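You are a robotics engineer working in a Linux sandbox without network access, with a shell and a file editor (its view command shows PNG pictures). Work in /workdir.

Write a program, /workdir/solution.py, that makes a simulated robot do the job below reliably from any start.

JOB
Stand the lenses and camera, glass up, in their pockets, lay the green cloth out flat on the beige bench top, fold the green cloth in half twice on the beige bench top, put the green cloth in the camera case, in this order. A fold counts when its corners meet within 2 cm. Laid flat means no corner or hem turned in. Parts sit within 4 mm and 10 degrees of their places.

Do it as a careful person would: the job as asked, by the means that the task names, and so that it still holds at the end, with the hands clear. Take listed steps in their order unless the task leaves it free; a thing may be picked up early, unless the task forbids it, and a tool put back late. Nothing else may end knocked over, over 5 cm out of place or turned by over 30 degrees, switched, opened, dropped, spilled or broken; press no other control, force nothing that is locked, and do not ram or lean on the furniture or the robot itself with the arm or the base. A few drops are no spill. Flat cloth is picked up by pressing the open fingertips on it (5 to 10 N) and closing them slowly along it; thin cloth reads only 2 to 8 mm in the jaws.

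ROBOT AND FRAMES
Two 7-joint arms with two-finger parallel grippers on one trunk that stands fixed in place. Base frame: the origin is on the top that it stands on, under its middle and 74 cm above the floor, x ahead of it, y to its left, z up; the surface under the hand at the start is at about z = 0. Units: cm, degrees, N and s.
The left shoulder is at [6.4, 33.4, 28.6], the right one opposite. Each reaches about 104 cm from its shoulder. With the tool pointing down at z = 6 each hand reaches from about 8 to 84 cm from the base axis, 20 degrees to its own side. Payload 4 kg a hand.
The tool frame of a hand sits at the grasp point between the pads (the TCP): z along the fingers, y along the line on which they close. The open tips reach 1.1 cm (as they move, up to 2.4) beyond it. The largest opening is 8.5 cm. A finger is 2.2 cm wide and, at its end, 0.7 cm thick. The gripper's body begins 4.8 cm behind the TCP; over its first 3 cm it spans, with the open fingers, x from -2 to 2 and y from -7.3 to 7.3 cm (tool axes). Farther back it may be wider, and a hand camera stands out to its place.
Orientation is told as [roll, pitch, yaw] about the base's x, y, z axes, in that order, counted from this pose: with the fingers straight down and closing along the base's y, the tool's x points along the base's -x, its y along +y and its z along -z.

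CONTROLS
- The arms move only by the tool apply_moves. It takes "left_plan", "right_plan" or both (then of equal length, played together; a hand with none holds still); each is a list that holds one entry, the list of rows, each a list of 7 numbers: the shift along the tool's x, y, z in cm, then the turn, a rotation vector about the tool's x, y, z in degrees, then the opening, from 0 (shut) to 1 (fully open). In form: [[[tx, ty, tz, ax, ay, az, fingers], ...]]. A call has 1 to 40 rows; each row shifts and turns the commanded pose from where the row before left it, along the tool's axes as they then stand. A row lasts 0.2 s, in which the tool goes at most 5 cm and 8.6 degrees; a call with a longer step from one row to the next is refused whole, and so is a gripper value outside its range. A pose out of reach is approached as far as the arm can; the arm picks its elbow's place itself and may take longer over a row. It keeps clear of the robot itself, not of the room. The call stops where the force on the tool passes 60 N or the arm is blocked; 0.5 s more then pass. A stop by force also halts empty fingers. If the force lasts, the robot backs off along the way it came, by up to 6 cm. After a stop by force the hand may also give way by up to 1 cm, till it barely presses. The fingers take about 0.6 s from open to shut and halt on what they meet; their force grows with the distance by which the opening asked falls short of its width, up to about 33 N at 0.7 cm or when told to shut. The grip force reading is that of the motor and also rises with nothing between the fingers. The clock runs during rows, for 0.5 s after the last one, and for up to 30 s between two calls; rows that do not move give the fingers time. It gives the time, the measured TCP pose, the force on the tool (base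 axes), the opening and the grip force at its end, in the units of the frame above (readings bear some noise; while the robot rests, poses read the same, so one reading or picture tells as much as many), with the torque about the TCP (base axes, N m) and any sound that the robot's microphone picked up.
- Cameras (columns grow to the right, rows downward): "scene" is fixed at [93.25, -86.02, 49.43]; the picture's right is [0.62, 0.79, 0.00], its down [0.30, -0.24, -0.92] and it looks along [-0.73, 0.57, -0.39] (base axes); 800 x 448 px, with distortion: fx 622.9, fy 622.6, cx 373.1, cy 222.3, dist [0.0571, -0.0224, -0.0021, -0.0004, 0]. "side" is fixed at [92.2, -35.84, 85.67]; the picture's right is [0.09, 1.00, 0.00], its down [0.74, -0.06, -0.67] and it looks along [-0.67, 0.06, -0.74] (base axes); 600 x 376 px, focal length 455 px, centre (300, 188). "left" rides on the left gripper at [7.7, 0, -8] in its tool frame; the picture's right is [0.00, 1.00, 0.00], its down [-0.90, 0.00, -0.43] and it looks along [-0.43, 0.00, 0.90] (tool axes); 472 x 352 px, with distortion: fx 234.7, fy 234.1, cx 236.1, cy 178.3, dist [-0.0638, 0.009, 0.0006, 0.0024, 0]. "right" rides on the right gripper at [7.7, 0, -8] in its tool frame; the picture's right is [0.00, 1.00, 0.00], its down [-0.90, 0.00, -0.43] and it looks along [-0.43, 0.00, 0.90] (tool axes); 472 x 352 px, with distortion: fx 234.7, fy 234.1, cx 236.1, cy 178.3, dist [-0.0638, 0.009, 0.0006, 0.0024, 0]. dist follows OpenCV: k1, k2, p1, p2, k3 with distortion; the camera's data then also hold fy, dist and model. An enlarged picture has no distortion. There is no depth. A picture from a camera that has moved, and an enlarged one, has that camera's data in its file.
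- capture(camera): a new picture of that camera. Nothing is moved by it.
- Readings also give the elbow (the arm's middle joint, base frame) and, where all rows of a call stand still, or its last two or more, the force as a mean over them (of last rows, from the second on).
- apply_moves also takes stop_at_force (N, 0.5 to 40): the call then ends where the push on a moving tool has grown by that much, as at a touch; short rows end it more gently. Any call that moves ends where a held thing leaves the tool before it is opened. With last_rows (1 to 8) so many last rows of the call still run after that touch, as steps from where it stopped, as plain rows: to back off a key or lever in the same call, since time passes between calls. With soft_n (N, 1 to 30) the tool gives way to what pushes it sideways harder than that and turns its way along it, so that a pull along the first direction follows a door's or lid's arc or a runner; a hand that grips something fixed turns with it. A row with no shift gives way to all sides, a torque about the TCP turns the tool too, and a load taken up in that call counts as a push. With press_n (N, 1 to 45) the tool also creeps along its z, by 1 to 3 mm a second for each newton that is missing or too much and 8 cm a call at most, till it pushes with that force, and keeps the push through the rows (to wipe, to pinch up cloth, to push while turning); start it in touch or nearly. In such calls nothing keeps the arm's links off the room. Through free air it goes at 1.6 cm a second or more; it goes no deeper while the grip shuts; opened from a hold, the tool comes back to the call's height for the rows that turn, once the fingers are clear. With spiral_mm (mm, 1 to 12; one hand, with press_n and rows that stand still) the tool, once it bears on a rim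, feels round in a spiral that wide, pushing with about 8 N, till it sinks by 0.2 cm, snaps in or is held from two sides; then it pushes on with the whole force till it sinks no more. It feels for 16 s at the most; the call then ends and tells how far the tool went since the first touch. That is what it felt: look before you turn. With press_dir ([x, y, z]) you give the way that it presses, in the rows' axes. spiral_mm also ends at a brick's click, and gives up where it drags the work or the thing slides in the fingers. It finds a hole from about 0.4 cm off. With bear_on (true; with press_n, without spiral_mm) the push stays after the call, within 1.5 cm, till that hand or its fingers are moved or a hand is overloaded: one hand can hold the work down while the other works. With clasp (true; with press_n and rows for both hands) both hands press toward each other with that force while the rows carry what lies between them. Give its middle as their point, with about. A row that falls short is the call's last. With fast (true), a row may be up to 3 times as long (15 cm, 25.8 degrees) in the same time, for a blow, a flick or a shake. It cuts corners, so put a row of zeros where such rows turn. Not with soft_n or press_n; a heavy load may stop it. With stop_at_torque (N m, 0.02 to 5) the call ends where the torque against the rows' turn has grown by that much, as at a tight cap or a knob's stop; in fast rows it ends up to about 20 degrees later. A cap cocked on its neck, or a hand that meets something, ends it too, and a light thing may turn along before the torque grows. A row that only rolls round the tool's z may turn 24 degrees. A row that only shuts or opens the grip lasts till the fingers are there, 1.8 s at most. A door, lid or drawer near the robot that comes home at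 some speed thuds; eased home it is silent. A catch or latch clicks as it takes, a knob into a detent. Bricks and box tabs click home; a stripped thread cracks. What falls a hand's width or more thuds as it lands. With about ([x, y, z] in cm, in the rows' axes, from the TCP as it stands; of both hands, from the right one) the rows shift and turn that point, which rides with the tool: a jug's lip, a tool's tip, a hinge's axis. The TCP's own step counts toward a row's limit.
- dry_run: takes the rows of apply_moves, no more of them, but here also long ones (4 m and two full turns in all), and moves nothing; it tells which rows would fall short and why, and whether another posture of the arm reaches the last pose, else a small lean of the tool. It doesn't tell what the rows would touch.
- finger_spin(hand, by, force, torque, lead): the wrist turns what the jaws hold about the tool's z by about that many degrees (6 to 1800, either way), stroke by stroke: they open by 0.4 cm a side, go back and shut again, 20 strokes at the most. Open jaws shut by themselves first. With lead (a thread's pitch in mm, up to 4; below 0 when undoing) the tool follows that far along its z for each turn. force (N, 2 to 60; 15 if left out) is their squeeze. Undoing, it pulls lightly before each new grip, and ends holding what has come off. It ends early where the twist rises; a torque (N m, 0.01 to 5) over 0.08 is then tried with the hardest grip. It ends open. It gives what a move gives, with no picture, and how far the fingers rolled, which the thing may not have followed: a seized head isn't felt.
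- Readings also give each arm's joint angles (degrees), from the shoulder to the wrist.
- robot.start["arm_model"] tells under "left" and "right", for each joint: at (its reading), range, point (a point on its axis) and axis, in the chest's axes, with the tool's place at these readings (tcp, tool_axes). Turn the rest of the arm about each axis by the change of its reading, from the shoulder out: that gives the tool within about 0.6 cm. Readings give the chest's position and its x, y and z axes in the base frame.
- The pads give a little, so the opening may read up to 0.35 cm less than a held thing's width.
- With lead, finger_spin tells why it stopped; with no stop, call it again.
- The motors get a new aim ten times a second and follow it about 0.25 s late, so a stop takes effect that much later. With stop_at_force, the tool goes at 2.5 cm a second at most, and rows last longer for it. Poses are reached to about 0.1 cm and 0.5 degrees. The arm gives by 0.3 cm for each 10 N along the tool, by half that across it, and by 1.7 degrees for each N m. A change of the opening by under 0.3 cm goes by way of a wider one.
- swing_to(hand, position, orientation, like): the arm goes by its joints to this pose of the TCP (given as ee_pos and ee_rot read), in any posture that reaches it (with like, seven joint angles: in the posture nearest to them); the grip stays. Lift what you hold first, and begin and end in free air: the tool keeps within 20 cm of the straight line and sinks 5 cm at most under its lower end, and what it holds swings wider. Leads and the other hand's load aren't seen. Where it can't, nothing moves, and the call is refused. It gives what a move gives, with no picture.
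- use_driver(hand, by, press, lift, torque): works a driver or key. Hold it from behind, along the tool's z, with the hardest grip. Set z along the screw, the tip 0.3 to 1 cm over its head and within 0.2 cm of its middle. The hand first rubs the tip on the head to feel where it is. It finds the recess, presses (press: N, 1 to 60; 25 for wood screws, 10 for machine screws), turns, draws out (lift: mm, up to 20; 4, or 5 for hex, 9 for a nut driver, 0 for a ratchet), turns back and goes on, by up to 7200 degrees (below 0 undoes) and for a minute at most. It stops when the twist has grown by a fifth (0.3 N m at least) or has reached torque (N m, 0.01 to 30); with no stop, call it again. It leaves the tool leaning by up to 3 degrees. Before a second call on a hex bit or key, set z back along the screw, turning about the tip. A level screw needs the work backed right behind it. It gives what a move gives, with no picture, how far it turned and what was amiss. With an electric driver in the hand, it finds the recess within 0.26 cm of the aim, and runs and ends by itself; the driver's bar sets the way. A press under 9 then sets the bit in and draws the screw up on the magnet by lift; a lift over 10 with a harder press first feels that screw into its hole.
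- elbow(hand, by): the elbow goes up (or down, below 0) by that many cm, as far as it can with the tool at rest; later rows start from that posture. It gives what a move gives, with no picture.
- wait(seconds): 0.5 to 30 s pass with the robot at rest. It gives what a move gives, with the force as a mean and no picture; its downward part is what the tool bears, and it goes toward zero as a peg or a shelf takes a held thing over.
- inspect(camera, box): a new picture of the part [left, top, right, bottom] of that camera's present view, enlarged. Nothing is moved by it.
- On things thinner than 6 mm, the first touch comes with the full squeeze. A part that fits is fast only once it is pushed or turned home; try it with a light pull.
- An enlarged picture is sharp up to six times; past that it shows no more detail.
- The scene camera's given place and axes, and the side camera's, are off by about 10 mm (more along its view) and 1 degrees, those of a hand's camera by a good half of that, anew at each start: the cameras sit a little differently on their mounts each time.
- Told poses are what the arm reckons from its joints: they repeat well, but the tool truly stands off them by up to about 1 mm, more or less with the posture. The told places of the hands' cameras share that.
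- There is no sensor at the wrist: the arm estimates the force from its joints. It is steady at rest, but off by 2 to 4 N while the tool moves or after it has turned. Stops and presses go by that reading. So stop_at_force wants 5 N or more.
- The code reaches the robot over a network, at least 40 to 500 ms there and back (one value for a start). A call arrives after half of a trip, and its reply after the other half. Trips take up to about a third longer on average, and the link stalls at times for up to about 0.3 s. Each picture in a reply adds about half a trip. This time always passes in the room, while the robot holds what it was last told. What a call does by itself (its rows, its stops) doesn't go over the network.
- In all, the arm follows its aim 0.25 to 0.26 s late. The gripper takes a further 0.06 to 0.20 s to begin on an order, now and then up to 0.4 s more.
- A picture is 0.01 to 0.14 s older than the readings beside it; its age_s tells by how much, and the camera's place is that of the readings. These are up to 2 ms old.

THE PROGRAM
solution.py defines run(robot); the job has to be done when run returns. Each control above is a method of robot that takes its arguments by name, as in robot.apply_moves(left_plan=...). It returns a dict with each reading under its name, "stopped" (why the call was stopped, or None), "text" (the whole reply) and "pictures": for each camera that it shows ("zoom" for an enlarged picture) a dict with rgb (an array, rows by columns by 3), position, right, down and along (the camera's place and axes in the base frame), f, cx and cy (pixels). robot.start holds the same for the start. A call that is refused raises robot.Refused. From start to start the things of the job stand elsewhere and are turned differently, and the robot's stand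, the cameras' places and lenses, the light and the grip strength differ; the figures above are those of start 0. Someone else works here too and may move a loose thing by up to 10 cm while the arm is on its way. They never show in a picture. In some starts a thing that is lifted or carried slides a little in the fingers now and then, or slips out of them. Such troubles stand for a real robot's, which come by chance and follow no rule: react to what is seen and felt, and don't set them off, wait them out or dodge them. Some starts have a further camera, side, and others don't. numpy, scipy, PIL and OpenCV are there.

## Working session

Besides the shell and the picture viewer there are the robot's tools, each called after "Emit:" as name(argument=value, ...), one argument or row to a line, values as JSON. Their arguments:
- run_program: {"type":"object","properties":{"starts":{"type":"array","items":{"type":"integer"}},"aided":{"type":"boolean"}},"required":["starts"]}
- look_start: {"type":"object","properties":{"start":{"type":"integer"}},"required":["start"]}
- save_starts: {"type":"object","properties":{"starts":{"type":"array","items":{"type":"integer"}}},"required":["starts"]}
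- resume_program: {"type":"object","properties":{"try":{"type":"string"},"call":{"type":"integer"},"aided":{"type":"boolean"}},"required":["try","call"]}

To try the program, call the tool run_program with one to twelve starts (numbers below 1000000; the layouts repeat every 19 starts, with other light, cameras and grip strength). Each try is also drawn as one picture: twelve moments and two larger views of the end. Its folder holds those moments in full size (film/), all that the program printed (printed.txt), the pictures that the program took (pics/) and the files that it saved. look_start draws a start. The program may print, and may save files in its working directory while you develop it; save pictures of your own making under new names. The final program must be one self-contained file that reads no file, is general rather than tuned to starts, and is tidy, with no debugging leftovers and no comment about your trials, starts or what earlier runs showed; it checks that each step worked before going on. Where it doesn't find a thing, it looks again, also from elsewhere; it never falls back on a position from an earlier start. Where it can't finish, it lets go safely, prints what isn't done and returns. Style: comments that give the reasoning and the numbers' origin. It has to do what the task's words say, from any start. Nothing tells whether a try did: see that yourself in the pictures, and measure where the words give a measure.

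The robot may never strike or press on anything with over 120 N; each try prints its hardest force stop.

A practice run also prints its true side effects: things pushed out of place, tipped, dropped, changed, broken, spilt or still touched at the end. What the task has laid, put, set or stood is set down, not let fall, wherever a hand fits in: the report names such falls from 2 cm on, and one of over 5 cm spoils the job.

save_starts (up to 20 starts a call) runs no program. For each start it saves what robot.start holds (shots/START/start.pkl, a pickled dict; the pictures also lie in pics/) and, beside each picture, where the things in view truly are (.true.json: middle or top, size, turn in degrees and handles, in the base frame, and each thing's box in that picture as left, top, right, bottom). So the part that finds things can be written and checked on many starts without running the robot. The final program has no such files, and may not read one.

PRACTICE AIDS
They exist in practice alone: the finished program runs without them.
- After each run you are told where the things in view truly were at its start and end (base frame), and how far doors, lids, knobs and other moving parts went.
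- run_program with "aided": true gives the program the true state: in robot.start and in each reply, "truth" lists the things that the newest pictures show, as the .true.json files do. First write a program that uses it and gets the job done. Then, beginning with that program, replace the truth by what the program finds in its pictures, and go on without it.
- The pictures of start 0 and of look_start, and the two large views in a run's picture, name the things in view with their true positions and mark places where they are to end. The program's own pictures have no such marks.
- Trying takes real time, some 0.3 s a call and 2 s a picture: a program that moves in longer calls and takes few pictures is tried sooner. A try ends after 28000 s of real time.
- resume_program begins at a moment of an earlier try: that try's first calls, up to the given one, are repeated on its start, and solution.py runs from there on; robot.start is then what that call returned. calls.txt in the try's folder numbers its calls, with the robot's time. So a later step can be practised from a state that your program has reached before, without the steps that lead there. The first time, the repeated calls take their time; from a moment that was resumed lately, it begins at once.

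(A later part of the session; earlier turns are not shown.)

```bash
cd /workdir; cat src/h_cloth.py | head -c 29000
```

```text
# ---------------------------------------------------------------- spreading and folding the cloth

CLOTH = 35.1  # its side, measured lying flat
NEAR_LEFT, NEAR_RIGHT, FAR_RIGHT, FAR_LEFT = range(4)
UNTIDY, FLAT, HALVED, QUARTERED, PACKED = range(5)
# For each stage: the sides as they show in pictures, by how much they may be off, and how far the
# outline may stay from their corners and stray from their lines. A tip that is turned in shows by
# half its length. Corners that miss each other by the 2 cm allowed add 1 cm across the fold, and
# leave a notch about as deep.
LOOKS = {FLAT: (35.25, 1.15, 1.05, 1.35), HALVED: ((35.6, 17.7), (1.3, 1.0), 1.3, 1.3),
         QUARTERED: (17.9, 1.2, 1.15, 1.15)}


class NotSeen(Trouble):
    """A picture shows no cloth."""


class Folding:
    """Lays the cloth flat, folds it twice and puts it in the case.

    All of it is done by one move: hang the cloth in front of the bench and draw it in over the
    edge. What hangs is pulled straight by its own weight, so nothing can turn under."""

    INSET, HEM_BITE, R1, SWERVE, ROUNDS = 3.8, 2.2, 3.5, -50, 24

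    def __init__(self, scene):
        self.scene, self.rig, self.fingers = scene, scene.rig, Fingers(scene)
        # The work is done to the right of the board, where both arms reach.
        self.board_y = scene.case.board.to_base([0, Case.BOARD[0][1], 0])[1]
        self.left_y = min(self.board_y - 3.5, -17)
        self.middle = np.array([25, scene.case.origin[1] - 60, 0])  # where to look first
        self.edge_x = None
        self.stage = UNTIDY

    def run(self):
        """Looks at the cloth and does the step that is due, over and over."""
        tries = 0  # at this stage; after two, the cloth is shaken out afresh
        for _ in range(self.ROUNDS):
            try:
                self.put_down()
                self.edge_x = self.edge_x or self.find_edge()
                outline = self.survey()
                stage = self.judge(outline)
                tries, self.stage = 1 + tries * (stage == self.stage), stage
                if stage == PACKED:
                    return
                if stage > UNTIDY and tries < 3:
                    (self.halve, self.quarter, self.pack)[stage - FLAT](outline)
                elif self.hem_lies_open(outline, [FAR_LEFT, FAR_RIGHT]) and tries < 5:
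                    self.lay_again(outline)
                elif self.hem_lies_open(outline, [NEAR_RIGHT, FAR_RIGHT]) and tries < 4:
                    # Laying opens a hem only if it hangs lowest. The corners pass the board on a circle of 25 cm.
                    self.middle = np.array([36, self.left_y - 22.5, 0])
                    self.fingers.turn_round(outline.middle, self.middle)
                else:
                    self.stage, tries = UNTIDY, 0
                    self.shake_out(outline)
            except Trouble as trouble:
                print(f"Looking again: {trouble}.")

    def find_edge(self):
        self.make_room()
        for x, y in ((50, -20), (58, -12), (44, -26)):
            spot = np.array([x, self.left_y + y, 0])
            edge_x = front_edge(self.scene.look_at("right", spot, 44), spot[1])
            if edge_x:
                return edge_x
        raise Trouble("the bench's front edge isn't to be seen")

    def make_room(self):
        self.scene.travel("left", (np.array([40, max(self.left_y, self.middle[1]) + 32, 30]), tool_axes(150)))

    def outline_in(self, view):
        rim = cloth_rim(view)
        if rim is None:
            raise NotSeen("the cloth isn't to be seen")
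        return Outline(view, rim, self.scene.case.height(Outline(view, rim).middle) + 0.15)

    def see(self, hand, middle, distance):
        """The outline in a picture from above that is about square to the bench."""
        twist = wrap(180 - easy_yaw(hand, middle)) if hand == "right" else 0
        return self.outline_in(self.scene.look_at(hand, middle, distance, twist=twist))

    def survey(self):
        """The whole outline, wherever on the bench the cloth is."""
        distance = (47, 40, 30, 30)[self.stage]
        for first in [self.middle] + [np.array([35, self.board_y + y, 0]) for y in (-20, -50, 10)]:
            self.middle = first
            with contextlib.suppress(NotSeen):
                for _ in range(3):
                    self.make_room()
                    outline = self.see("right", self.middle - (1.5, 0, 0), distance)
                    off, self.middle, distance = length(outline.middle - self.middle), outline.middle, 47
                    if not outline.cut_off and off < 6:
                        return outline
            distance = 47
        raise Trouble("the cloth isn't to be seen")

    def judge(self, outline):
        """The stage that the outline shows: the next one, still the same, or else UNTIDY."""
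        corners, gaps = outline.corners()
        sides = length(corners - np.roll(corners, -1, axis=0))
        # Its top is up to 1.5 cm over the floor, so at the wall it shows 0.6 cm beyond it.
        if within(self.scene.case.to_own(outline.points), *Case.BAY, 0.6).all():
            # The corners were clamped together all the way; a layer that fell out would change the area.
            kept = self.stage == QUARTERED and 290 < outline.area < 345 and gaps[NEAR_LEFT] < 1.2
            return PACKED if kept else UNTIDY
        may_advance = corners[:, 0].max() < self.edge_x + 1.2  # a step counts only on the bench top
        for stage, (wanted, slack, gap, stray) in LOOKS.items():
            if (0 <= stage - self.stage <= may_advance and corners[:, 1].max() < self.board_y + 0.5
                    and np.all(abs(sides.reshape(2, 2) - wanted) < slack)
                    and gaps.max() < gap and outline.waviness(corners) < stray):
                return stage if stage < QUARTERED or self.top_reaches(corners[FAR_RIGHT], outline.middle) else UNTIDY
        return UNTIDY

    def top_reaches(self, corner, middle):
        """Whether the top layer ends at this corner of the outline too. Seen aslant from outside, one
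        that is short, raised or turned back shows behind it; a neat one does by 1.3 cm."""
        inward = unit(middle - corner)
        view = self.scene.look_at("right", corner, 20, 45, bearing(inward), points=corner + 2 * inward + circle(5, 0, 12))
        trace("top", length(view.on_plane(top_face(view), 0.4) - corner).min(initial=9))
        return length(view.on_plane(top_face(view), 0.4) - corner).min(initial=9) < 2.5

    def hem_lies_open(self, outline, ends):
        """Whether the cloth is spread, with the hem between these two corners straight and whole."""
        corners, gaps = outline.corners()
        return (outline.area > 0.7 * CLOTH ** 2 and gaps[ends].max() < 2
                and -0.7 < length(np.subtract(*corners[ends])) - CLOTH < 1.7)

    def routes(self, tips, hang, end, swerve=0):
        """For each hand the places that its fingertips pass from tips on, each with the bearing in
        which the cloth is to trail: straight up, so that nothing is dragged askew; out, till after
        three steps it hangs, hang cm long, in front of the bench; and in, till the left one is at end.
        The way bends by swerve degrees at its end."""
        line = at_height(tips[1] - tips[0], 0)
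        skew = wrap(bearing(line) + 90)
        x, y, z = end
        aside = 0.08 * swerve  # so that the hand on the inside of the curve doesn't back up
        lifted = at_height(tips[0], min(hang + 4, 20))
        out = np.array([self.edge_x + 5, y + aside, hang + 4])
        steps = [(lifted, skew), ((lifted + out) / 2, skew / 2), (out, 0),
                 (at_height(out, min(0.45 * hang, 12)), 0), ((self.edge_x, out[1], 5), 0)]
        if swerve:
            steps += [((x - 1, out[1], 3.5), 0), ((x - 2, y + 0.8 * aside, 3.2), swerve / 3),
                      ((x - 1.6, y + 0.4 * aside, 3.0), swerve / 1.5), (end, swerve)]
        else:
            steps += [((x + 6, y, 3.5), 0), ((x + 3, y, z + 1.2), 0), (end, 0)]
        return {hand: [(left + k * length(line) * heading(trail - 90), trail) for left, trail in steps]
                for k, hand in enumerate(HANDS)}

    def draw_in(self, outline, pinches, *way):
        """Makes these pinches, the left hand's first, and takes the cloth along the routes for that
        way. Both hands move as one piece and lean only as the cloth can bend: it keeps any shear."""
        fingers = self.fingers
        routes = self.routes([pinch.spot for pinch in pinches], *way)
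        fingers.take(outline, {
            hand: pinch._replace(route=[(place, trail - route[0][1]) for place, trail in (*route[:3:2], route[-1])])
            for pinch, (hand, route) in zip(pinches, routes.items())})
        ways = {hand: [(place, turn(UP, trail - route[0][1]) @ self.rig.pose(hand)[1], trail) for place, trail in route]
                for hand, route in self.routes(list(map(fingers.tip, HANDS)), *way).items()}
        fingers.carry({hand: steps[:1] for hand, steps in ways.items()}, speed=12, rest=1)
        trace("HANG", self)
        fingers.carry({hand: steps[1:3] for hand, steps in ways.items()}, rest=2)
        trace("HANG", self)
        fingers.carry({hand: steps[3:] for hand, steps in ways.items()})

    def stretch_and_draw(self, yaws, hang, span, end_x):
        """Hangs what the hands hold in front of the bench, pulls it taut, to this span at most, and
        draws it in till the hands are at end_x. The tools have the first pair of yaws in the air
        and the second on the bench."""
        fingers = self.fingers

        def follow(tips, yaws, steps, **options):
            routes = self.routes(tips, hang, np.array([end_x, self.left_y - 2, 1.8]))
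            fingers.carry({hand: [(place, tool_axes(yaw + trail)) for place, trail in routes[hand][steps]]
                           for yaw, hand in zip(yaws, HANDS)}, **options)

        follow(list(map(fingers.tip, HANDS)), yaws[0], slice(3), rest=2)
        self.rig.move({"right": [easy_pose("right", fingers.tip("left") - (0, span, 0), tool_axes(yaws[0][1]))]},
                      speed=2.5, stop_at_force=10)
        trace("stretched", length(fingers.tip("right") - fingers.tip("left")))
        trace("HANG", self)
        follow([fingers.tip("left"), fingers.tip("right") + (0, 0.8, 0)], yaws[1], slice(2, None))

    def take_first(self, hand, outline, pinches, tries=4):
        """Makes the first of these pinches that the hand can get at, a little askew if need be."""
        for wanted in pinches:
            edge = wanted.spot - wanted.at_edge * (wanted.opening - 1.4) * heading(wanted.way)
            options = [wanted._replace(spot=edge + turn(UP, off) @ (wanted.spot - edge), way=wanted.way + off)
                       for off in (0, 20, -20, 40, -40)]
            costs = [abs(pinch.way - wanted.way) / 4 + self.fingers.plan({hand: pinch})[0] for pinch in options]
            if min(costs) < 60 and edge[0] < self.edge_x - 1:
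                return self.fingers.take(outline, {hand: options[np.argmin(costs)]}, tries)
        raise Trouble("the cloth can't be got at")

    def take_corner(self, outline, tip, depth, overhang):
        """Slides the cloth, by a spot so deep inside the corner at tip, till that corner stands out so far
        over the bench's edge, and clamps it. Gives the outline as it then lay."""
        inward = outline.corner(tip).inward
        corner = outline.farthest(inward + 180, tip) - 0.4 * heading(inward)
        # Pointing inward, the right hand reaches the edge only in front of its own shoulder.
        goal = np.array([self.edge_x + overhang, np.clip(tip[1], -41, min(self.board_y - 15, -26)), 0])
        for _ in range(3):
            spot = corner + depth * heading(inward)
            self.fingers.slide(outline, spot, inward + 90, goal - (depth, 0, 0) - spot, wrap(180 - inward))
            outline = self.see("right", goal - (11, 0, 0), 34)
            corner, inward = outline.farthest(0) + (0.4, 0, 0), 180
            beyond = outline.points[outline.points[:, 0] > self.edge_x, 1]
            if len(beyond):  # it droops, so its length is told from its width at the edge
                corner = np.array([self.edge_x + np.ptp(beyond) / 2.25, beyond.mean(), 0])
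            trace("beyond", corner[0] - self.edge_x, outline.points[:, 0].max() - self.edge_x)
            if overhang - 0.45 < corner[0] - self.edge_x < 4.3:  # a longer one would fold in the pads
                self.fingers.clamp(np.array([self.edge_x, corner[1], 0]))
                return outline
        raise Trouble("the corner doesn't come to hang over the edge")

    def shake_out(self, outline):
        """Gets two neighbouring corners into the hands and lays the cloth out.

        Hung from a point of its hem, its lowest point is a corner. Hung from both, its lowest point
        is a neighbour of that corner."""
        fingers = self.fingers
        tips = sorted(outline.tips(), key=lambda tip: tip.angle / 10 - length(tip.place - outline.middle)
                      - 0.3 * tip.place[0])
        pinches = [edge_pinch(tip.place, tip.inward, 3.0) for tip in tips if tip.place[1] < self.board_y - 3]
        if outline.area > min(450, 0.8 * np.prod(outline.extents)):
            # It lies spread or folded. A low ridge takes the top layer alone; and it is made well
            # off a corner, since hung from two opposite ones, the others hang together.
            hems = [outline.beside(tip.place, along) for along in (12, -12)
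                    for tip in sorted(tips, key=lambda tip: tip.place @ heading(135))]
            pinches = [ridge_pinch(hem.place + 4 * heading(hem.inward), hem.inward + 90, 3.2) for hem in hems]
        pinches += [ridge_pinch((outline.middle + tip.place) / 2, 90, 5.0) for tip in tips]
        # Should it hang over the edge, a pinch close to it could let it slide off.
        self.take_first("right", outline, sorted(pinches, key=lambda pinch: pinch.spot[0] > self.edge_x - 7))

        self.take_tail()
        self.stretch_and_draw([(180, 150)] * 2, 31, 40, self.edge_x - 28)
        fingers.release({"right": 2.5 * heading(180)})
        aside = tool_axes(180, 25, -90)  # the wrist leans away from the right forearm
        fingers.carry({"left": [(fingers.tip("left") + (6, 0, 2), aside)]})

        self.middle = np.array([44, self.left_y - CLOTH / 2, 0])
        outline = self.see("right", self.middle + (3, -3, 0), 38)
        apex = max(outline.tips(180), key=lambda tip: tip.place[0] - tip.angle / 20)
        trace("apex", apex, length(apex.place - fingers.tip("left")))
        if apex.angle > 140 or not 18 < length(apex.place - fingers.tip("left")) < CLOTH + 1:
            raise Trouble("the lowest point wasn't the next corner")
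        # In all, the left hand gives 1.5 cm more slack than the slide takes up.
        fingers.carry({"left": [(fingers.tip("left") + (max(self.edge_x - 1.8 - apex.place[0], 0), 0, 0), aside)]})
        self.take_corner(outline, apex.place, 7.5, 2.7)
        self.stretch_and_draw([(90, 90), (45, 135)], CLOTH - 2, CLOTH - 2, self.edge_x - CLOTH)
        self.smooth_out()

    def take_tail(self):
        """Draws what the right hand holds over the bench's edge, and pinches its tail with the left."""
        fingers, y = self.fingers, self.left_y - 7
        start, axes = fingers.tip("right"), tool_axes(165)
        # It hangs up to 47 cm long, its corners up to 10 cm off the plumb line.
        out = self.edge_x + 11
        fingers.carry({"right": [((max(start[0], 34), start[1] + np.clip(y - start[1], -5, 5), 33), axes),
                                 ((48, y, 49), axes), ((out, y, 48), axes)]}, speed=20, rest=2)
        fingers.carry({"right": [((out, y, 18), axes), ((33, y, 14), axes)]}, speed=20)
        self.middle = np.array([40, y - 5, 0])
        for z in (14, 20, 24, 28, 31):
            fingers.carry({"right": [((24, y - 14, z), axes)]})
            outline = self.see("left", np.array([46, y - 3, 0]), 34)
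            tail = max(outline.tips(180), key=lambda tip: tip.place @ heading(15) - tip.angle / 20)
            trace("tail", tail)
            if outline.points[:, 0].max() > self.edge_x - 4:
                continue
            if length(tail.place - at_height(fingers.tip("right"), 0)) < 17:  # side by side, the hands need 15 cm
                break
            # A tail that is rolled to a point stands off the bench. The tilted finger would pass over a flat one.
            pinch = (edge_pinch(tail.place, tail.inward, 2.7) if tail.angle < 85 else
                     ridge_pinch(tail.place + 2.7 * heading(tail.inward), tail.inward, 3.2))
            if attempt(lambda: self.take_first("left", outline, [pinch], 2), 1):
                return
        raise Trouble("the cloth's tail can't be got hold of")

    def smooth_out(self):
        self.fingers.release(dict.fromkeys(HANDS, 2.5 * heading(180)), smooth=True)
        self.middle = np.array([self.edge_x - 2 - CLOTH / 2, self.left_y - CLOTH / 2, 0])

    def lay_again(self, outline):
        """Lays the cloth out by its far hem, which the last laying left straight."""
        corners, gaps = outline.corners()
        hem = corners[FAR_RIGHT] - corners[FAR_LEFT]
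        # The fingers keep off a corner or side that is turned in, or they would crease it so.
        insets = np.maximum(1.1 + 1.4 * gaps + max(CLOTH - 0.7 - length(hem), 0), self.INSET)
        pinches = [edge_pinch(outline.beside(corners[k] + side * insets[k] * unit(hem)).place, bearing(hem) - 90,
                              self.HEM_BITE) for k, side in ((FAR_LEFT, 1), (FAR_RIGHT, -1))]
        self.draw_in(outline, pinches, CLOTH - self.HEM_BITE - 1,
                     (self.edge_x - 1.5 - CLOTH + self.HEM_BITE, self.left_y - insets[FAR_LEFT], 1.8))
        self.smooth_out()

    def halve(self, outline):
        """Lifts the line between the middles of the left and right hems. Both halves then hang from it,
        corner to corner, and are laid down together.

        The cloth keeps the shear that it lies with, so the line is turned most of the way toward
        square to those hems."""
        sides = outline.corners()[0][[[NEAR_LEFT, FAR_LEFT], [NEAR_RIGHT, FAR_RIGHT]], :]
        ends = sides.mean(axis=1)
        across = unit((sides[:, 1] - sides[:, 0]).sum(axis=0))
        ends -= 0.7 * ((ends[1] - ends[0]) @ across) * np.outer((-0.5, 0.5), across)
        along = unit(ends[1] - ends[0])
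        pinches = [ridge_pinch(end + ((outline.beside(end).place - end) @ along + inset) * along, bearing(along) + 90, self.R1)
                   for end, inset in zip(ends, (2.2, -2.2))]
        self.draw_in(outline, pinches, (CLOTH - self.R1) / 2, (self.edge_x - 14, self.left_y - 1.5, 1.8), self.SWERVE)
        self.middle = at_height(sum(map(self.fingers.tip, HANDS)) / 2 + 7 * heading(self.SWERVE), 0)
        self.fingers.release(dict.fromkeys(HANDS, -2.5 * heading(self.SWERVE)))

    def quarter(self, outline):
        """Takes the halved cloth by its left end, draws it in lengthwise, and brings that end back
        over onto the other."""
        rig, fingers = self.rig, self.fingers
        outline = self.take_corner(outline, outline.corners()[0][FAR_LEFT], 7.5, 3.6)
        # The left hand pinches the end 2 cm from the first fold; there the top layer carries both.
        spine = outline.corner(outline.farthest(90))
        hem = heading(spine.inward + 45)
        pinch = edge_pinch(outline.beside(spine.place + 2.0 * hem).place, spine.inward - 45, 2.8, drop=0.2)
        y, turned = self.left_y - 4, wrap(180 - pinch.way)
        way = CLOTH - 2, (self.edge_x - CLOTH + 1, y, 5)
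        fingers.take(outline, {"left": pinch._replace(route=[(np.array([self.edge_x - 2, y, 2]), turned)])})
        tips = list(map(fingers.tip, HANDS))
        inset = turn(UP, turned) @ at_height(tips[0] - spine.place, 0)
        left_axes, right_axes = turn(UP, turned) @ rig.pose("left")[1], tool_axes(45, 35, 135)

        # The hands are only 12 cm apart, so their wrists lean away from each other.
        routes = self.routes(tips, *way)
        ways = {"left": [(place, turn(UP, trail) @ left_axes, -25) for place, trail in routes["left"]],
                "right": [(place, tool_axes(90 + trail / 2, 25, 90 + trail), trail) for place, trail in routes["right"]]}
        fingers.carry({hand: steps[:3] for hand, steps in ways.items()}, rest=2)
        # Going back up and down at 45 degrees, they neither lift the lower half nor drag over it.
        for steps, axes in zip(ways.values(), (left_axes, right_axes)):
            steps += [(steps[-1][0] + (12.5, 0, 9), *steps[-1][1:]), (steps[-1][0] + (21, 0, 3), axes, 0)]
        fingers.carry({hand: steps[3:] for hand, steps in ways.items()}, rest=1)

        left, right = map(self.corner_below, HANDS)
        skew = turn(UP, bearing(left - right) - 90)
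        # Let go from this height, the ends fall outward by a little more than the fingers had of them.
        left, right = left + skew @ (inset + (1.3, 0, 0)), right + skew @ (-1.85, 1.8, 0)
        left = right + length(tips[0] - tips[1]) * unit(left - right)
        trace("BELOW", left, right)
        fingers.carry({"left": [(at_height(left, 2.3), skew @ left_axes, 0)],
                       "right": [(at_height(right, 1.6), skew @ right_axes, 135)]}, speed=8, rest=1)
        trace("HANG", self)
        fingers.release({"left": 1.8 * skew @ heading(0)}, 2.8)
        fingers.release({"right": 4 * skew @ heading(-45)}, 2.5)
        self.middle = (left + right) / 2 - (6, 0, 0)

    def corner_below(self, hand):
        """The corner of the cloth's far end on that hand's side."""
        guess = np.array([self.edge_x - 3.2, self.fingers.tip(hand)[1] + 1 + 2.5 * SIDE[hand], 0])
        return self.outline_in(self.rig.look(hand)).farthest(45 * SIDE[hand], guess)

    def pack(self, outline):
        """Lifts the folded cloth by its four corners, which keeps them together, and lays it into the
        case along the bay's diagonal. Its lower tip trips on the rim, so it can't turn under."""
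        scene, fingers = self.scene, self.fingers
        scene.measure_case("left")
        scene.park("left")
        self.take_corner(outline, outline.farthest(-25), 11, 3.6)
        bay = scene.case.to_base([*np.mean(Case.BAY, axis=0), Case.BAY_Z])
        trail = bearing(scene.case.axes[:, 0]) - 45
        # Of its 25 cm from corner to corner, 22 hang under the fingers and 9 lie between them and its middle.
        start, end = fingers.tip("right"), bay - 9 * heading(trail) + 1.4 * UP
        upright, leaning = tool_axes(trail - 90), tool_axes(trail - 90, 20, trail)
        fingers.carry({"right": [(start + (-4, 0, 11), tool_axes(90, 15, 180)), (start + (-8, 0, 26), tool_axes(90)),
                                 (at_height(end + 30 * heading(trail), 27), upright),
                                 (at_height(end + 30 * heading(trail), 24), upright)]}, rest=2)
        fingers.carry({"right": [(at_height(end + 24 * heading(trail), 22), upright),
                                 (end + 3 * heading(trail) + 1.5 * UP, leaning, trail), (end, leaning, trail)]},
                      speed=12, rest=1)
        trace("HANG", self)
        fingers.release({"right": -2.2 * heading(trail)}, 2.2)  # as much as the bay's corner has room for
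        self.middle = at_height(bay, 0)

    def put_down(self):
        """If a step was broken off: takes an empty hand out of the way, brings what is still held over
        the work place, and lets go of it."""
        fingers, rig = self.fingers, self.rig
        tips = {hand: fingers.tip(hand) for hand in HANDS if fingers.holds(hand)}
        for hand in HANDS:
            if hand not in tips and (tips or fingers.tip(hand)[2] < 6):
                rig.move({hand: [(*easy_pose(hand, fingers.tip(hand) + (0, SIDE[hand] * aside, 6), rig.pose(hand)[1]), 4.0)
                                 for aside in (0, 10)]})
        if tips and max(tip[2] for tip in tips.values()) > 3.5:
            x, y, z = np.max(list(tips.values()), axis=0)
            aside = min(self.left_y - (4 if len(tips) == 2 else 10) - y, 0)
            rig.move({hand: [easy_pose(hand, at_height(tip + (to_x - x, aside, 0), height), rig.pose(hand)[1])
                             for to_x, height in ((x, max(z, 8)), (32, max(z, 28)), (26, 3))]
                      for hand, tip in tips.items()}, speed=15)
            self.middle = at_height(np.mean(list(map(fingers.tip, tips)), axis=0) + (8, 0, 0), 0)
        if tips:
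            fingers.release({hand: 3 * unit(at_height(fingers.tip(hand) - self.middle, 0)) for hand in tips})
```

```bash
cd /workdir; cat src/b_case.py src/c_parts.py
```

```text
# ---------------------------------------------------------------- measuring in pictures

def sample(image, pixels):
    """The image's values at these pixels, interpolated."""
    flat = pixels.reshape(-1, pixels.shape[-2], 2).astype(np.float32)
    values = cv2.remap(image, flat, None, cv2.INTER_LINEAR, borderMode=cv2.BORDER_REPLICATE)
    return values.reshape(pixels.shape[:-1] + image.shape[2:])


def plane_grid(low, high, step, z):
    x, y = np.meshgrid(*(np.arange(low[k], high[k], step) for k in (0, 1)), indexing="ij")
    return np.dstack([x, y, np.full_like(x, z)])


def find_edges(view, points, tangents, reach, falling=False):
    """Looks up to reach cm to both sides of a model's edge points for the picture's edge. Gives
    its pixels, the normals and weights. With falling, only an edge counts that is dark on the
    right of the tangent as seen from the camera."""
    pixels = view.pixels(points)
    along = unit(view.pixels(points + 0.01 * tangents) - pixels)
    normals = np.c_[-along[:, 1], along[:, 0]]
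    span = max(reach * view.focal[0] / length(points.mean(axis=0) - view.eye), 2.0)
    steps = np.arange(-np.ceil(span), np.ceil(span) + 0.25, 0.5)
    profile = sample(view.smooth, pixels[:, None] + steps[:, None] * normals[:, None])
    change = (profile[:, :-4] - profile[:, 4:]) / profile.max(axis=1, keepdims=True)
    change = change[..., 0] if falling else length(change)
    steps = steps[2:-2]
    best = np.argmax((change * np.exp(-0.7 * (steps / span) ** 2))[:, 1:-1], axis=1) + 1
    before, peak, after = (change[np.arange(len(best)), best + k] for k in (-1, 0, 1))
    fine = np.clip(0.25 * (after - before) / np.maximum(2 * peak - before - after, 1e-6), -0.5, 0.5)
    weights = np.clip(peak / 0.15 - 0.15, 0, 1) * view.inside(pixels)
    return pixels + (steps[best] + fine)[:, None] * normals, normals, weights


def find_pads(view):
    """The edges of the hand's own pads, wherever the camera's error has put them."""
    image = np.log(view.smooth[..., 2])
    points, tangents = view.pad_outline()
    along = unit(view.pixels(points + 0.01 * tangents) - view.pixels(points))
    across = 2.5 * np.c_[-along[:, 1], along[:, 0]]
    shifts = np.mgrid[-1.4:1.4:0.08, -1.4:1.4:0.08, -2.5:2.5:0.25].reshape(3, -1).T @ view.axes.T
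    pixels = view.pixels(points + shifts[:, None])
    contrast = np.minimum(sample(image, pixels - across) - sample(image, pixels + across), 0.6)
    return find_edges(view, points + shifts[contrast.sum(axis=1).argmax()], tangents, 0.12, True)


def edge_errors(view, points, found):
    """How far (cm) the points show from the edges found for them."""
    pixels, normals, weights = found
    scale = length(points - view.eye) / view.focal[0]
    return ((view.pixels(points) - pixels) * normals).sum(axis=1) * weights * scale


def settle(errors, values, pull, scale, rounds=6):
    """Gauss-Newton on errors(values), distrusting errors well over scale; pull weighs each
    value's own distance from zero against them."""
    for _ in range(rounds):
        now = errors(values)
        slopes = np.array([errors(values + 0.01 * step) - now for step in np.eye(len(values))]) / 0.01
        trust = 1 / (1 + (now / max(scale, 2 * np.median(np.abs(now)))) ** 2)
        values = values - np.linalg.solve((slopes * trust) @ slopes.T + np.diag(pull ** 2 + 1e-9),
                                          slopes @ (trust * now) + pull ** 2 * values)
    return values


def rectangle(low, high, step):
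    """Points and tangents anticlockwise round a rectangle in the plane z = 0."""
    corners = np.array([[low[0], low[1], 0], [high[0], low[1], 0],
                        [high[0], high[1], 0], [low[0], high[1], 0]], float)
    points, tangents = [], []
    for a, b in zip(corners, np.roll(corners, -1, axis=0)):
        count = max(int(length(b - a) / step), 1)
        points.append(a + np.outer((np.arange(count) + 0.5) / count, b - a))
        tangents.append(np.tile(unit(b - a), (count, 1)))
    return np.vstack(points), np.vstack(tangents)


def within(points, low, high, margin=0.0):
    return np.all((points[..., :2] > np.subtract(low, margin))
                  & (points[..., :2] < np.add(high, margin)), axis=-1)


# ---------------------------------------------------------------- the case

class Case:
    """The case on its board. Its own axes start on the bench under its middle, with x from the
    foam strip toward the open bay. The sizes were measured in enlarged pictures."""

    BOARD = (-16.5, -12.0), (16.5, 21.0)
    RIM = (-15.3, -11.4), (15.3, 11.4)
    FOAM = (-15.05, -11.15), (-8.2, 11.15)
    BAY = (-8.2, -11.15), (15.05, 11.15)
    BOARD_Z, BAY_Z, POCKET_Z, FOAM_Z, RIM_Z = 0.9, 1.3, 1.7, 3.3, 3.5
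    POCKET_X = -11.6
    POCKET_Y = {"silver lens": -8.4, "black lens": -2.8, "gold lens": 2.8, "blue camera": 8.4}

    def __init__(self, x, y, yaw):
        self.pose = np.array([x, y, yaw], float)
        self.origin = np.array([x, y, 0.0])
        self.axes = turn(UP, yaw)
        self.board = self  # the case is loose; if it slides, the board keeps its first axes

    def to_base(self, points):
        return self.origin + np.asarray(points, float) @ self.axes.T

    def to_own(self, points):
        return (np.asarray(points, float) - self.origin) @ self.axes

    def pocket(self, name):
        return self.to_base([self.POCKET_X, self.POCKET_Y[name], self.POCKET_Z])

    def strip(self):
        return self.to_base(box_points([self.POCKET_X, 0, self.FOAM_Z], [5.0, 12.5, 0]))

    def in_pockets(self, own, margin):
        silver, black, gold, camera = (own[..., :2] - (self.POCKET_X, y) for y in self.POCKET_Y.values())
        return ((length(silver) < 1.85 + margin) | (length(black) < 1.5 + margin)
                | (length(gold) < 1.2 + margin) | within(camera, (-2.15, -1.55), (2.15, 1.55), margin))

    def height(self, points, margin=0.0):
        """The height of what stands under these points, with everything margin cm wider."""
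        own = self.to_own(points)
        return np.select([within(own, *self.BAY, -margin), self.in_pockets(own, -margin),
                          within(own, *self.FOAM, -margin), within(own, *self.RIM, margin),
                          within(self.board.to_own(points), *self.BOARD, margin)],
                         [self.BAY_Z, self.POCKET_Z, self.FOAM_Z, self.RIM_Z, self.BOARD_Z], 0.0)

    def darkness(self, points):
        """A sketch from above: about how much darker than the bench, in log red."""
        own = self.to_own(points)
        return np.select([self.in_pockets(own, 0.15), within(own, *self.FOAM), within(own, *self.BAY),
                          within(own, *self.RIM, 0.2), within(own, *self.BOARD)],
                         [0.8, 0.25, 1.0, 1.5, 0.5], 0.0).astype(np.float32)


def match_case(view, region, low, high, yaws, step):
    """Slides a region of the case's sketch over the picture as it would look from straight above,
    with the region's middle between low and high. Gives the best correlation and that case."""
    middle = at_height(np.mean(region, axis=0), 0)
    half = np.ceil(length(np.subtract(*region)) / 2)
    grid = plane_grid(np.subtract(low, half), np.add(high, half), step, Case.FOAM_Z)
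    seen = -np.log(sample(view.smooth, view.pixels(grid))[..., 0])
    patch = plane_grid((-half, -half), (half, half), step, 0)
    best = -1.0, None
    for yaw in yaws:
        case = Case(*(-turn(UP, yaw) @ middle)[:2], yaw)
        mask = within(case.to_own(patch), *region).astype(np.float32)
        scores = np.nan_to_num(cv2.matchTemplate(seen, case.darkness(patch), cv2.TM_CCOEFF_NORMED,
                                                 mask=mask), posinf=0, neginf=0)
        scores[scores > 1] = 0  # a blank part of the picture divides by nothing
        where = np.unravel_index(scores.argmax(), scores.shape)
        if scores[where] > best[0]:
            best = scores[where], Case(*(grid[where] + half + case.origin)[:2], yaw)
    return best


def find_case(view):
    """The case to about 2 cm, or None."""
    score, case = match_case(view, ((-17.3, -13.4), (17.3, 13.4)), (15, view.eye[1] - 45),
                             (55, view.eye[1] + 45), np.arange(0, 360, 5), 0.5)
    return case if score > 0.55 else None


def find_strip(view, case):
    """The case to a few mm as this view has it, from its strip of pockets."""
    region = Case.FOAM[0], (Case.FOAM[1][0] + 1.0, Case.FOAM[1][1])
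    near = case.to_base(at_height(np.mean(region, axis=0), 0))[:2]
    return match_case(view, region, near - 3.5, near + 3.5, case.pose[2] + np.arange(-5, 6), 0.15)[1]


def fit_case(views, guesses, parts=(), mounts=(), pad_views=()):
    """Fits the case to the foam's outline, which each view shows near its guess unless these parts
    hide it, and with it the cameras' mounts if given: an error of a mount turns with the hand while
    the case stays, and it shifts the hand's own pads in pad_views. Also gives the share of the
    outline that fits."""
    foam, tangents = rectangle(*Case.FOAM, 0.35)
    foam[:, 2] = Case.FOAM_Z
    found_pads = [find_pads(view) for view in pad_views]
    shown = []
    for view, guess in zip(views, guesses):
        pixels = view.pixels(guess.to_base(foam))
        hidden = view.fingers() | view.cover(body for part in parts for body in part.bodies())
        shown.append(view.inside(pixels) & (sample(hidden, pixels) == 0))
    if min(map(np.sum, shown)) < 30:
        return guesses[0], 0.0

    def errors(values):
        for k, mount in enumerate(mounts):
            mount[:] = values[3 + 6 * k:9 + 6 * k]
        outline = Case(*(first + values[:3])).to_base(foam)
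        # The pads count more, as the arm's own errors don't move them.
        return np.concatenate([edge_errors(view, outline[part], edges)
                               for view, part, edges in zip(views, shown, found)]
                              + [3 * edge_errors(view, view.pad_outline()[0], edges)
                                 for view, edges in zip(pad_views, found_pads)])

    first = guesses[0].pose
    values = np.concatenate([np.zeros(3), *mounts])
    # A mount is off by about 0.5 cm or degrees; a view's 170 points share an error of 0.02 cm.
    # A single view may miss both ends of the foam; the guess then holds in that direction.
    pull = np.r_[np.full(3, float(len(views) == 1)) * (1, 1, 0), np.full(6 * len(mounts), 0.15)]
    for reach in (0.7, 0.4, 0.2):
        found = [find_edges(view, guess.to_base(foam[part]), tangents[part] @ guess.axes.T, reach, True)
                 for view, guess, part in zip(views, guesses, shown)]
        values = settle(errors, values, pull, 0.08)
        left = np.abs(errors(values))
        guesses = [Case(*(first + values[:3]))] * len(views)
    return guesses[0], float(np.mean((left > 0) & (left < 0.07)))


# ---------------------------------------------------------------- seeing the lenses and the camera

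CAMERA = "blue camera"
# Radius, height, body and band; for the camera, half of its short side. From enlarged pictures.
SHAPES = {"silver lens": (1.8, 3.8, "silver", "black"), "black lens": (1.45, 5.4, "black", "silver"),
          "gold lens": (1.15, 4.2, "gold", "black"), CAMERA: (1.5, 4.0, "blue", "black")}
CAMERA_HALF_LENGTH, BARREL_RADIUS, BARREL_HEIGHT, GLASS_RADIUS = 2.1, 1.25, 0.9, 0.9
BAND = 0.5, 1.2  # from the glass end
MATERIALS = "glass", "blue", "gold", "black", "silver"


def circle(radius, z, count):
    angles = np.arange(count) * 2 * np.pi / count
    return np.c_[radius * np.cos(angles), radius * np.sin(angles), np.full(count, z)]


@functools.lru_cache(None)
def skin(name, step):
    """Points about step apart all over a part, in its own axes, with their materials and their
    normals, each as long as the area that its point stands for."""
    radius, height, body, band = SHAPES[name]
    top = height / 2
    patches = []

    def middles(low, high):
        count = max(round((high - low) / step), 1)
        return low + (np.arange(count) + 0.5) * (high - low) / count, (high - low) / count

    def tube(r, low, high, material):
        heights, span = middles(low, high)
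        for z in heights:
            count = round(2 * np.pi * r / step)
            patches.append((circle(r, z, count), circle(2 * np.pi * r / count * span, 0, count), material))

    def disc(inner, outer, z, material):
        radii, span = middles(inner, outer)
        for r in radii:
            count = max(round(2 * np.pi * r / step), 3)
            patches.append((circle(r, z, count), circle(0, np.sign(z) * 2 * np.pi * r / count * span, count),
                            material))

    disc(0, GLASS_RADIUS, top, "glass")
    if name == CAMERA:
        disc(GLASS_RADIUS, BARREL_RADIUS, top, band)
        tube(BARREL_RADIUS, top - BARREL_HEIGHT, top, band)
        ends = np.array([(-CAMERA_HALF_LENGTH, CAMERA_HALF_LENGTH), (-radius, radius),
                         (-top, top - BARREL_HEIGHT)])
        for axis, end in np.ndindex(3, 2):
            lines, spans = zip(*[([ends[k, end]], 1) if k == axis else middles(*ends[k]) for k in range(3)])
            points = np.stack(np.meshgrid(*lines), axis=-1).reshape(-1, 3)
            points = points[(points[:, 2] < ends[2, 1]) | (length(points[:, :2]) > BARREL_RADIUS)]
            normal = np.eye(3)[axis] * (2 * end - 1) * np.prod(spans)
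            patches.append((points, np.tile(normal, (len(points), 1)), body))
    else:
        disc(GLASS_RADIUS, radius, top, body)
        tube(radius, top - BAND[0], top, body)
        tube(radius, top - BAND[1], top - BAND[0], band)
        tube(radius, -top, top - BAND[1], body)
        disc(0, radius, -top, body)
    points, normals, materials = zip(*patches)
    return (np.vstack(points), np.vstack(normals),
            np.repeat([MATERIALS.index(m) for m in materials], [len(p) for p in points]))


class Part:
    """A lens or the camera at a pose. Its own z points out of the glass; the camera's x is its
    long side."""

    def __init__(self, name, middle, axes):
        self.name, self.middle, self.axes = name, np.asarray(middle, float), axes
        self.radius, self.height = SHAPES[name][:2]
        self.axis = axes[:, 2]
        self.tilt = np.degrees(np.arccos(np.clip(axes[2, 2], -1, 1)))

    def to_base(self, points):
        return self.middle + np.asarray(points, float) @ self.axes.T

    def nudged(self, values):
        """Shifted by three values (cm) and turned by three (tens of degrees)."""
        return Part(self.name, self.middle + values[:3], turn(values[3:], 10 * length(values[3:])) @ self.axes)

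    def carried(self, before, after):
        """Where it gets to while the tool that holds it goes from one pose to another."""
        turned = after[1] @ before[1].T
        return Part(self.name, after[0] + turned @ (self.middle - before[0]), turned @ self.axes)

    def bodies(self):
        """The corners of its convex pieces."""
        r, top = self.radius, self.height / 2
        if self.name == CAMERA:
            return [self.to_base(box_points([0, 0, -BARREL_HEIGHT / 2],
                                            [CAMERA_HALF_LENGTH, r, top - BARREL_HEIGHT / 2])),
                    self.to_base(np.vstack([circle(BARREL_RADIUS, z, 36) for z in (top - BARREL_HEIGHT, top)]))]
        bevel = 0.12
        return [self.to_base(np.vstack([circle(r - a, s * (top - bevel + a), 36)
                                        for s in (-1, 1) for a in (0, bevel)]))]

    def edges(self, view):
        """Points and tangents, in the base frame, on its outline and the borders of band and glass."""
        points, tangents = [], []
        bodies = self.bodies()
        facing = self.axis @ unit(view.eye - self.to_base([0, 0, self.height / 2]))
        for k, body in enumerate(bodies):
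            hull = body[cv2.convexHull(view.pixels(body).astype(np.float32), returnPoints=False)[:, 0]]
            hull = np.vstack([hull, hull[:1]])
            run = np.r_[0, np.cumsum(length(np.diff(view.pixels(hull), axis=0)))]
            even = np.linspace(0, run[-1], 60 // (k + 1), endpoint=False)
            rim = np.array([np.interp(even, run, column) for column in hull.T]).T
            shown = np.ones(len(rim), bool)
            if len(bodies) == 2 and k == (facing < 0):  # the piece behind the other
                shown = sample(view.cover([bodies[1 - k]]), view.pixels(rim)) == 0
            points.append(rim[shown])
            tangents.append(unit(np.diff(hull, axis=0))[np.searchsorted(run, even, "right") - 1][shown])
        normals = circle(1, 0, 24) @ self.axes.T
        rings = [(GLASS_RADIUS, 0)] + [(self.radius, down) for down in BAND if self.name != CAMERA]
        for radius, down in rings:
            ring = self.to_base(circle(radius, self.height / 2 - down, 24))
            shown = (unit(view.eye - ring) * (normals if down else self.axis)).sum(axis=1) > 0.3
            points.append(ring[shown])
            tangents.append(np.cross(self.axis, normals)[shown])
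        return np.vstack(points), np.vstack(tangents)


def fit_part(part, views, hidden, extra=lambda part: [], reaches=(0.35, 0.2, 0.1)):
    """Fits a part to its edges in these views, leaving out what the masks in hidden cover;
    extra(part) gives further errors to keep small. Also gives the share of the edges that fit."""
    def errors(values):
        trial = part.nudged(values)
        return np.concatenate([edge_errors(view, trial.to_base(own), edges) for view, own, edges in found]
                              + [extra(trial)])

    for reach in reaches:
        found = []
        for view, mask in zip(views, hidden):
            points, tangents = part.edges(view)
            shown = view.inside(view.pixels(points)) & (sample(mask, view.pixels(points)) == 0)
            if shown.sum() > 15:
                found.append((view, (points[shown] - part.middle) @ part.axes,
                              find_edges(view, points[shown], tangents[shown], reach)))
        if not found:
            return part, 0.0
        part = part.nudged(settle(errors, np.zeros(6), np.full(6, 0.1), reach / 3, 4))
    weights = np.concatenate([edges[2] for _, _, edges in found])
    left = np.abs(errors(np.zeros(6)))[:len(weights)]
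    return part, float(np.mean((weights > 0.2) & (left < weights * reaches[-1] / 2)))


def refit_part(part, view, hidden, extra, nudges, reaches=(0.35, 0.2, 0.1)):
    """The best of the fits in one view that start from the part nudged in these ways."""
    return max((fit_part(part.nudged(nudge), [view], [hidden], extra, reaches) for nudge in nudges),
               key=lambda fit: fit[1])


def all_round(radius):
    """Nudges: none, and six level ones."""
    return np.pad(circle(radius, 0, 6), ((1, 0), (0, 3)))


def ramp(values, low, high):
    return np.clip((values - low) / (high - low), 0, 1)


def material_votes(view):
    """For each material, how much each pixel speaks for it (over 0) or against it (down to -1).
    The limits are logarithms of ratios to the bench's colour, measured under many lights; the
    rarer a colour is on this bench, the more it counts."""
    red, green, blue = np.moveaxis(np.log(view.smooth / view.bench_colour()), 2, 0)
    cold = blue - red
    filled = ndimage.grey_closing(cold, 7)  # over the lamp's gleam on a glass
    glass = np.maximum(ramp(filled, 0.42, 0.65), 0.8 * ramp(ndimage.white_tophat(filled, 23), 0.14, 0.3))
    black = np.maximum(ramp(-green, 0.5, 0.9), ramp(ndimage.black_tophat(green, 7), 0.15, 0.5))  # a band is thin
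    # Bare metal mirrors the bench or the lamp, so its colour says little.
    silver = ramp(green, -0.75, -0.45) * (0.6 * ramp(-cold, -0.4, -0.2) + ramp(-np.abs(cold - 0.1), -0.2, -0.06)
                                          * (0.4 + ramp(green, 0.15, 0.45)))
    return np.array([5.0 * glass, 2.5 * ramp(cold, 0.45, 0.8), 2.5 * ramp(green - blue, 0.12, 0.35),
                     2.2 * black * ramp(-cold, -0.42, -0.26), silver], np.float32) - 1


def colour_scores(name, middles, axes, views, votes, step):
    """For each of many poses, the votes for what the part would show there, in cm2 a view."""
    points, normals, materials = skin(name, step)
    points = middles[:, None] + points @ np.swapaxes(axes, -1, -2)
    normals = normals @ np.swapaxes(axes, -1, -2)
    total = 0
    for view, vote in zip(views, votes):
        pixels = view.pixels(points)
        area = np.maximum((normals @ unit(view.eye - middles)[..., None])[..., 0], 0) * view.inside(pixels)
        column, row = np.moveaxis(np.clip(pixels + 0.5, 0, view.size - 1).astype(int), -1, 0)
        total = total + (area * vote[materials, row, column]).sum(axis=1)
    return total / len(views)


def resting_height(name, middles, axes, case):
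    """The height of the middle at which a part so placed and turned touches what is under it."""
    points = skin(name, 0.6)[0] @ np.swapaxes(axes, -1, -2)
    return (case.height(middles[..., None, :] + points, -0.25) - points[..., 2]).max(axis=-1)


def stable_axes(name):
    """The ways in which a part can stand or lie on a flat top."""
    lying = [turn(UP, yaw) @ turn([0, 1, 0], 90) for yaw in range(0, 360, 30)]
    if name != CAMERA:
        return [np.eye(3), DOWN] + lying
    return ([turn(UP, yaw) @ way for yaw in range(0, 180, 45) for way in (np.eye(3), DOWN)]
            + lying + [axes @ turn(UP, 90) for axes in lying])


def guess_part(name, views, votes, case, low, high):
    """The few likeliest poses of a part between low and high, from colours alone."""
    grid = plane_grid(low, high, 0.7, 0).reshape(-1, 3)
    grid[:, 2] = case.height(grid)
    blurred = [ndimage.gaussian_filter(vote, (0, *0.25 * view.focal / view.eye[2]))
               for view, vote in zip(views, votes)]
    peaks = []
    for axes in stable_axes(name):
        middles = grid - UP * (skin(name, 0.6)[0] @ axes[2]).min()
        scores = colour_scores(name, middles, axes, views, blurred, 1.1)
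        for _ in range(1 if peaks else 3):  # upright, the first, is by far the commonest
            peaks.append((scores.max(), middles[scores.argmax()], axes))
            scores[length(middles - peaks[-1][1]) < 4] = -np.inf
    dice = np.random.default_rng(0)
    guesses = []
    for _, middle, axes in peaks[:3] + sorted(peaks, key=lambda peak: -peak[0])[:5]:
        for spread in (1.0, 0.7, 0.5, 0.3):
            middles = middle + dice.normal(0, 0.35 * spread, (150, 3))
            tries = Rotation.from_rotvec(dice.normal(0, 12 * spread, (150, 3)), degrees=True).as_matrix() @ axes
            middles[0], tries[0] = middle, axes
            middles[:, 2] = resting_height(name, middles, tries, case)
            scores = colour_scores(name, middles, tries, views, votes, 0.6)
            middle, axes = middles[scores.argmax()], tries[scores.argmax()]
        guesses.append(Part(name, middle, axes))
    return guesses


def on_support(case):
    """An error for fit_part that keeps the part on what it stands on."""
    return lambda part: [2 * (part.middle[2] - resting_height(part.name, part.middle, part.axes, case))]


def find_parts(names, views, case, low, high, known=()):
    """Those of the named parts that these views show between low and high; the parts in known
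    are not to be mistaken for them."""
    hidden = [view.fingers() for view in views]
    votes = [material_votes(view) for view in views]
    found = {}
    # The plainest come first, so that the silver lens isn't made up of their glass and bands.
    for name in sorted(names, key=lambda name: MATERIALS.index(SHAPES[name][2])):
        bodies = [body for part in (*known, *found.values()) for body in part.bodies()]
        masks = [cv2.dilate(mask | view.cover(bodies), np.ones((3, 3))) for view, mask in zip(views, hidden)]
        free = [np.where(mask, np.minimum(vote, 0) / 2, vote) for vote, mask in zip(votes, masks)]
        best = 0.0
        for guess in guess_part(name, views, free, case, low, high):
            part, share = fit_part(guess, views, masks, on_support(case), (0.35, 0.2))
            score = colour_scores(name, part.middle[None], part.axes, views, free, 0.3)[0]
            if share > 0.55 and score > (0.4 if name == "silver lens" else 3.0) and share * score > best:
                best, found[name] = share * score, part
    return found
```

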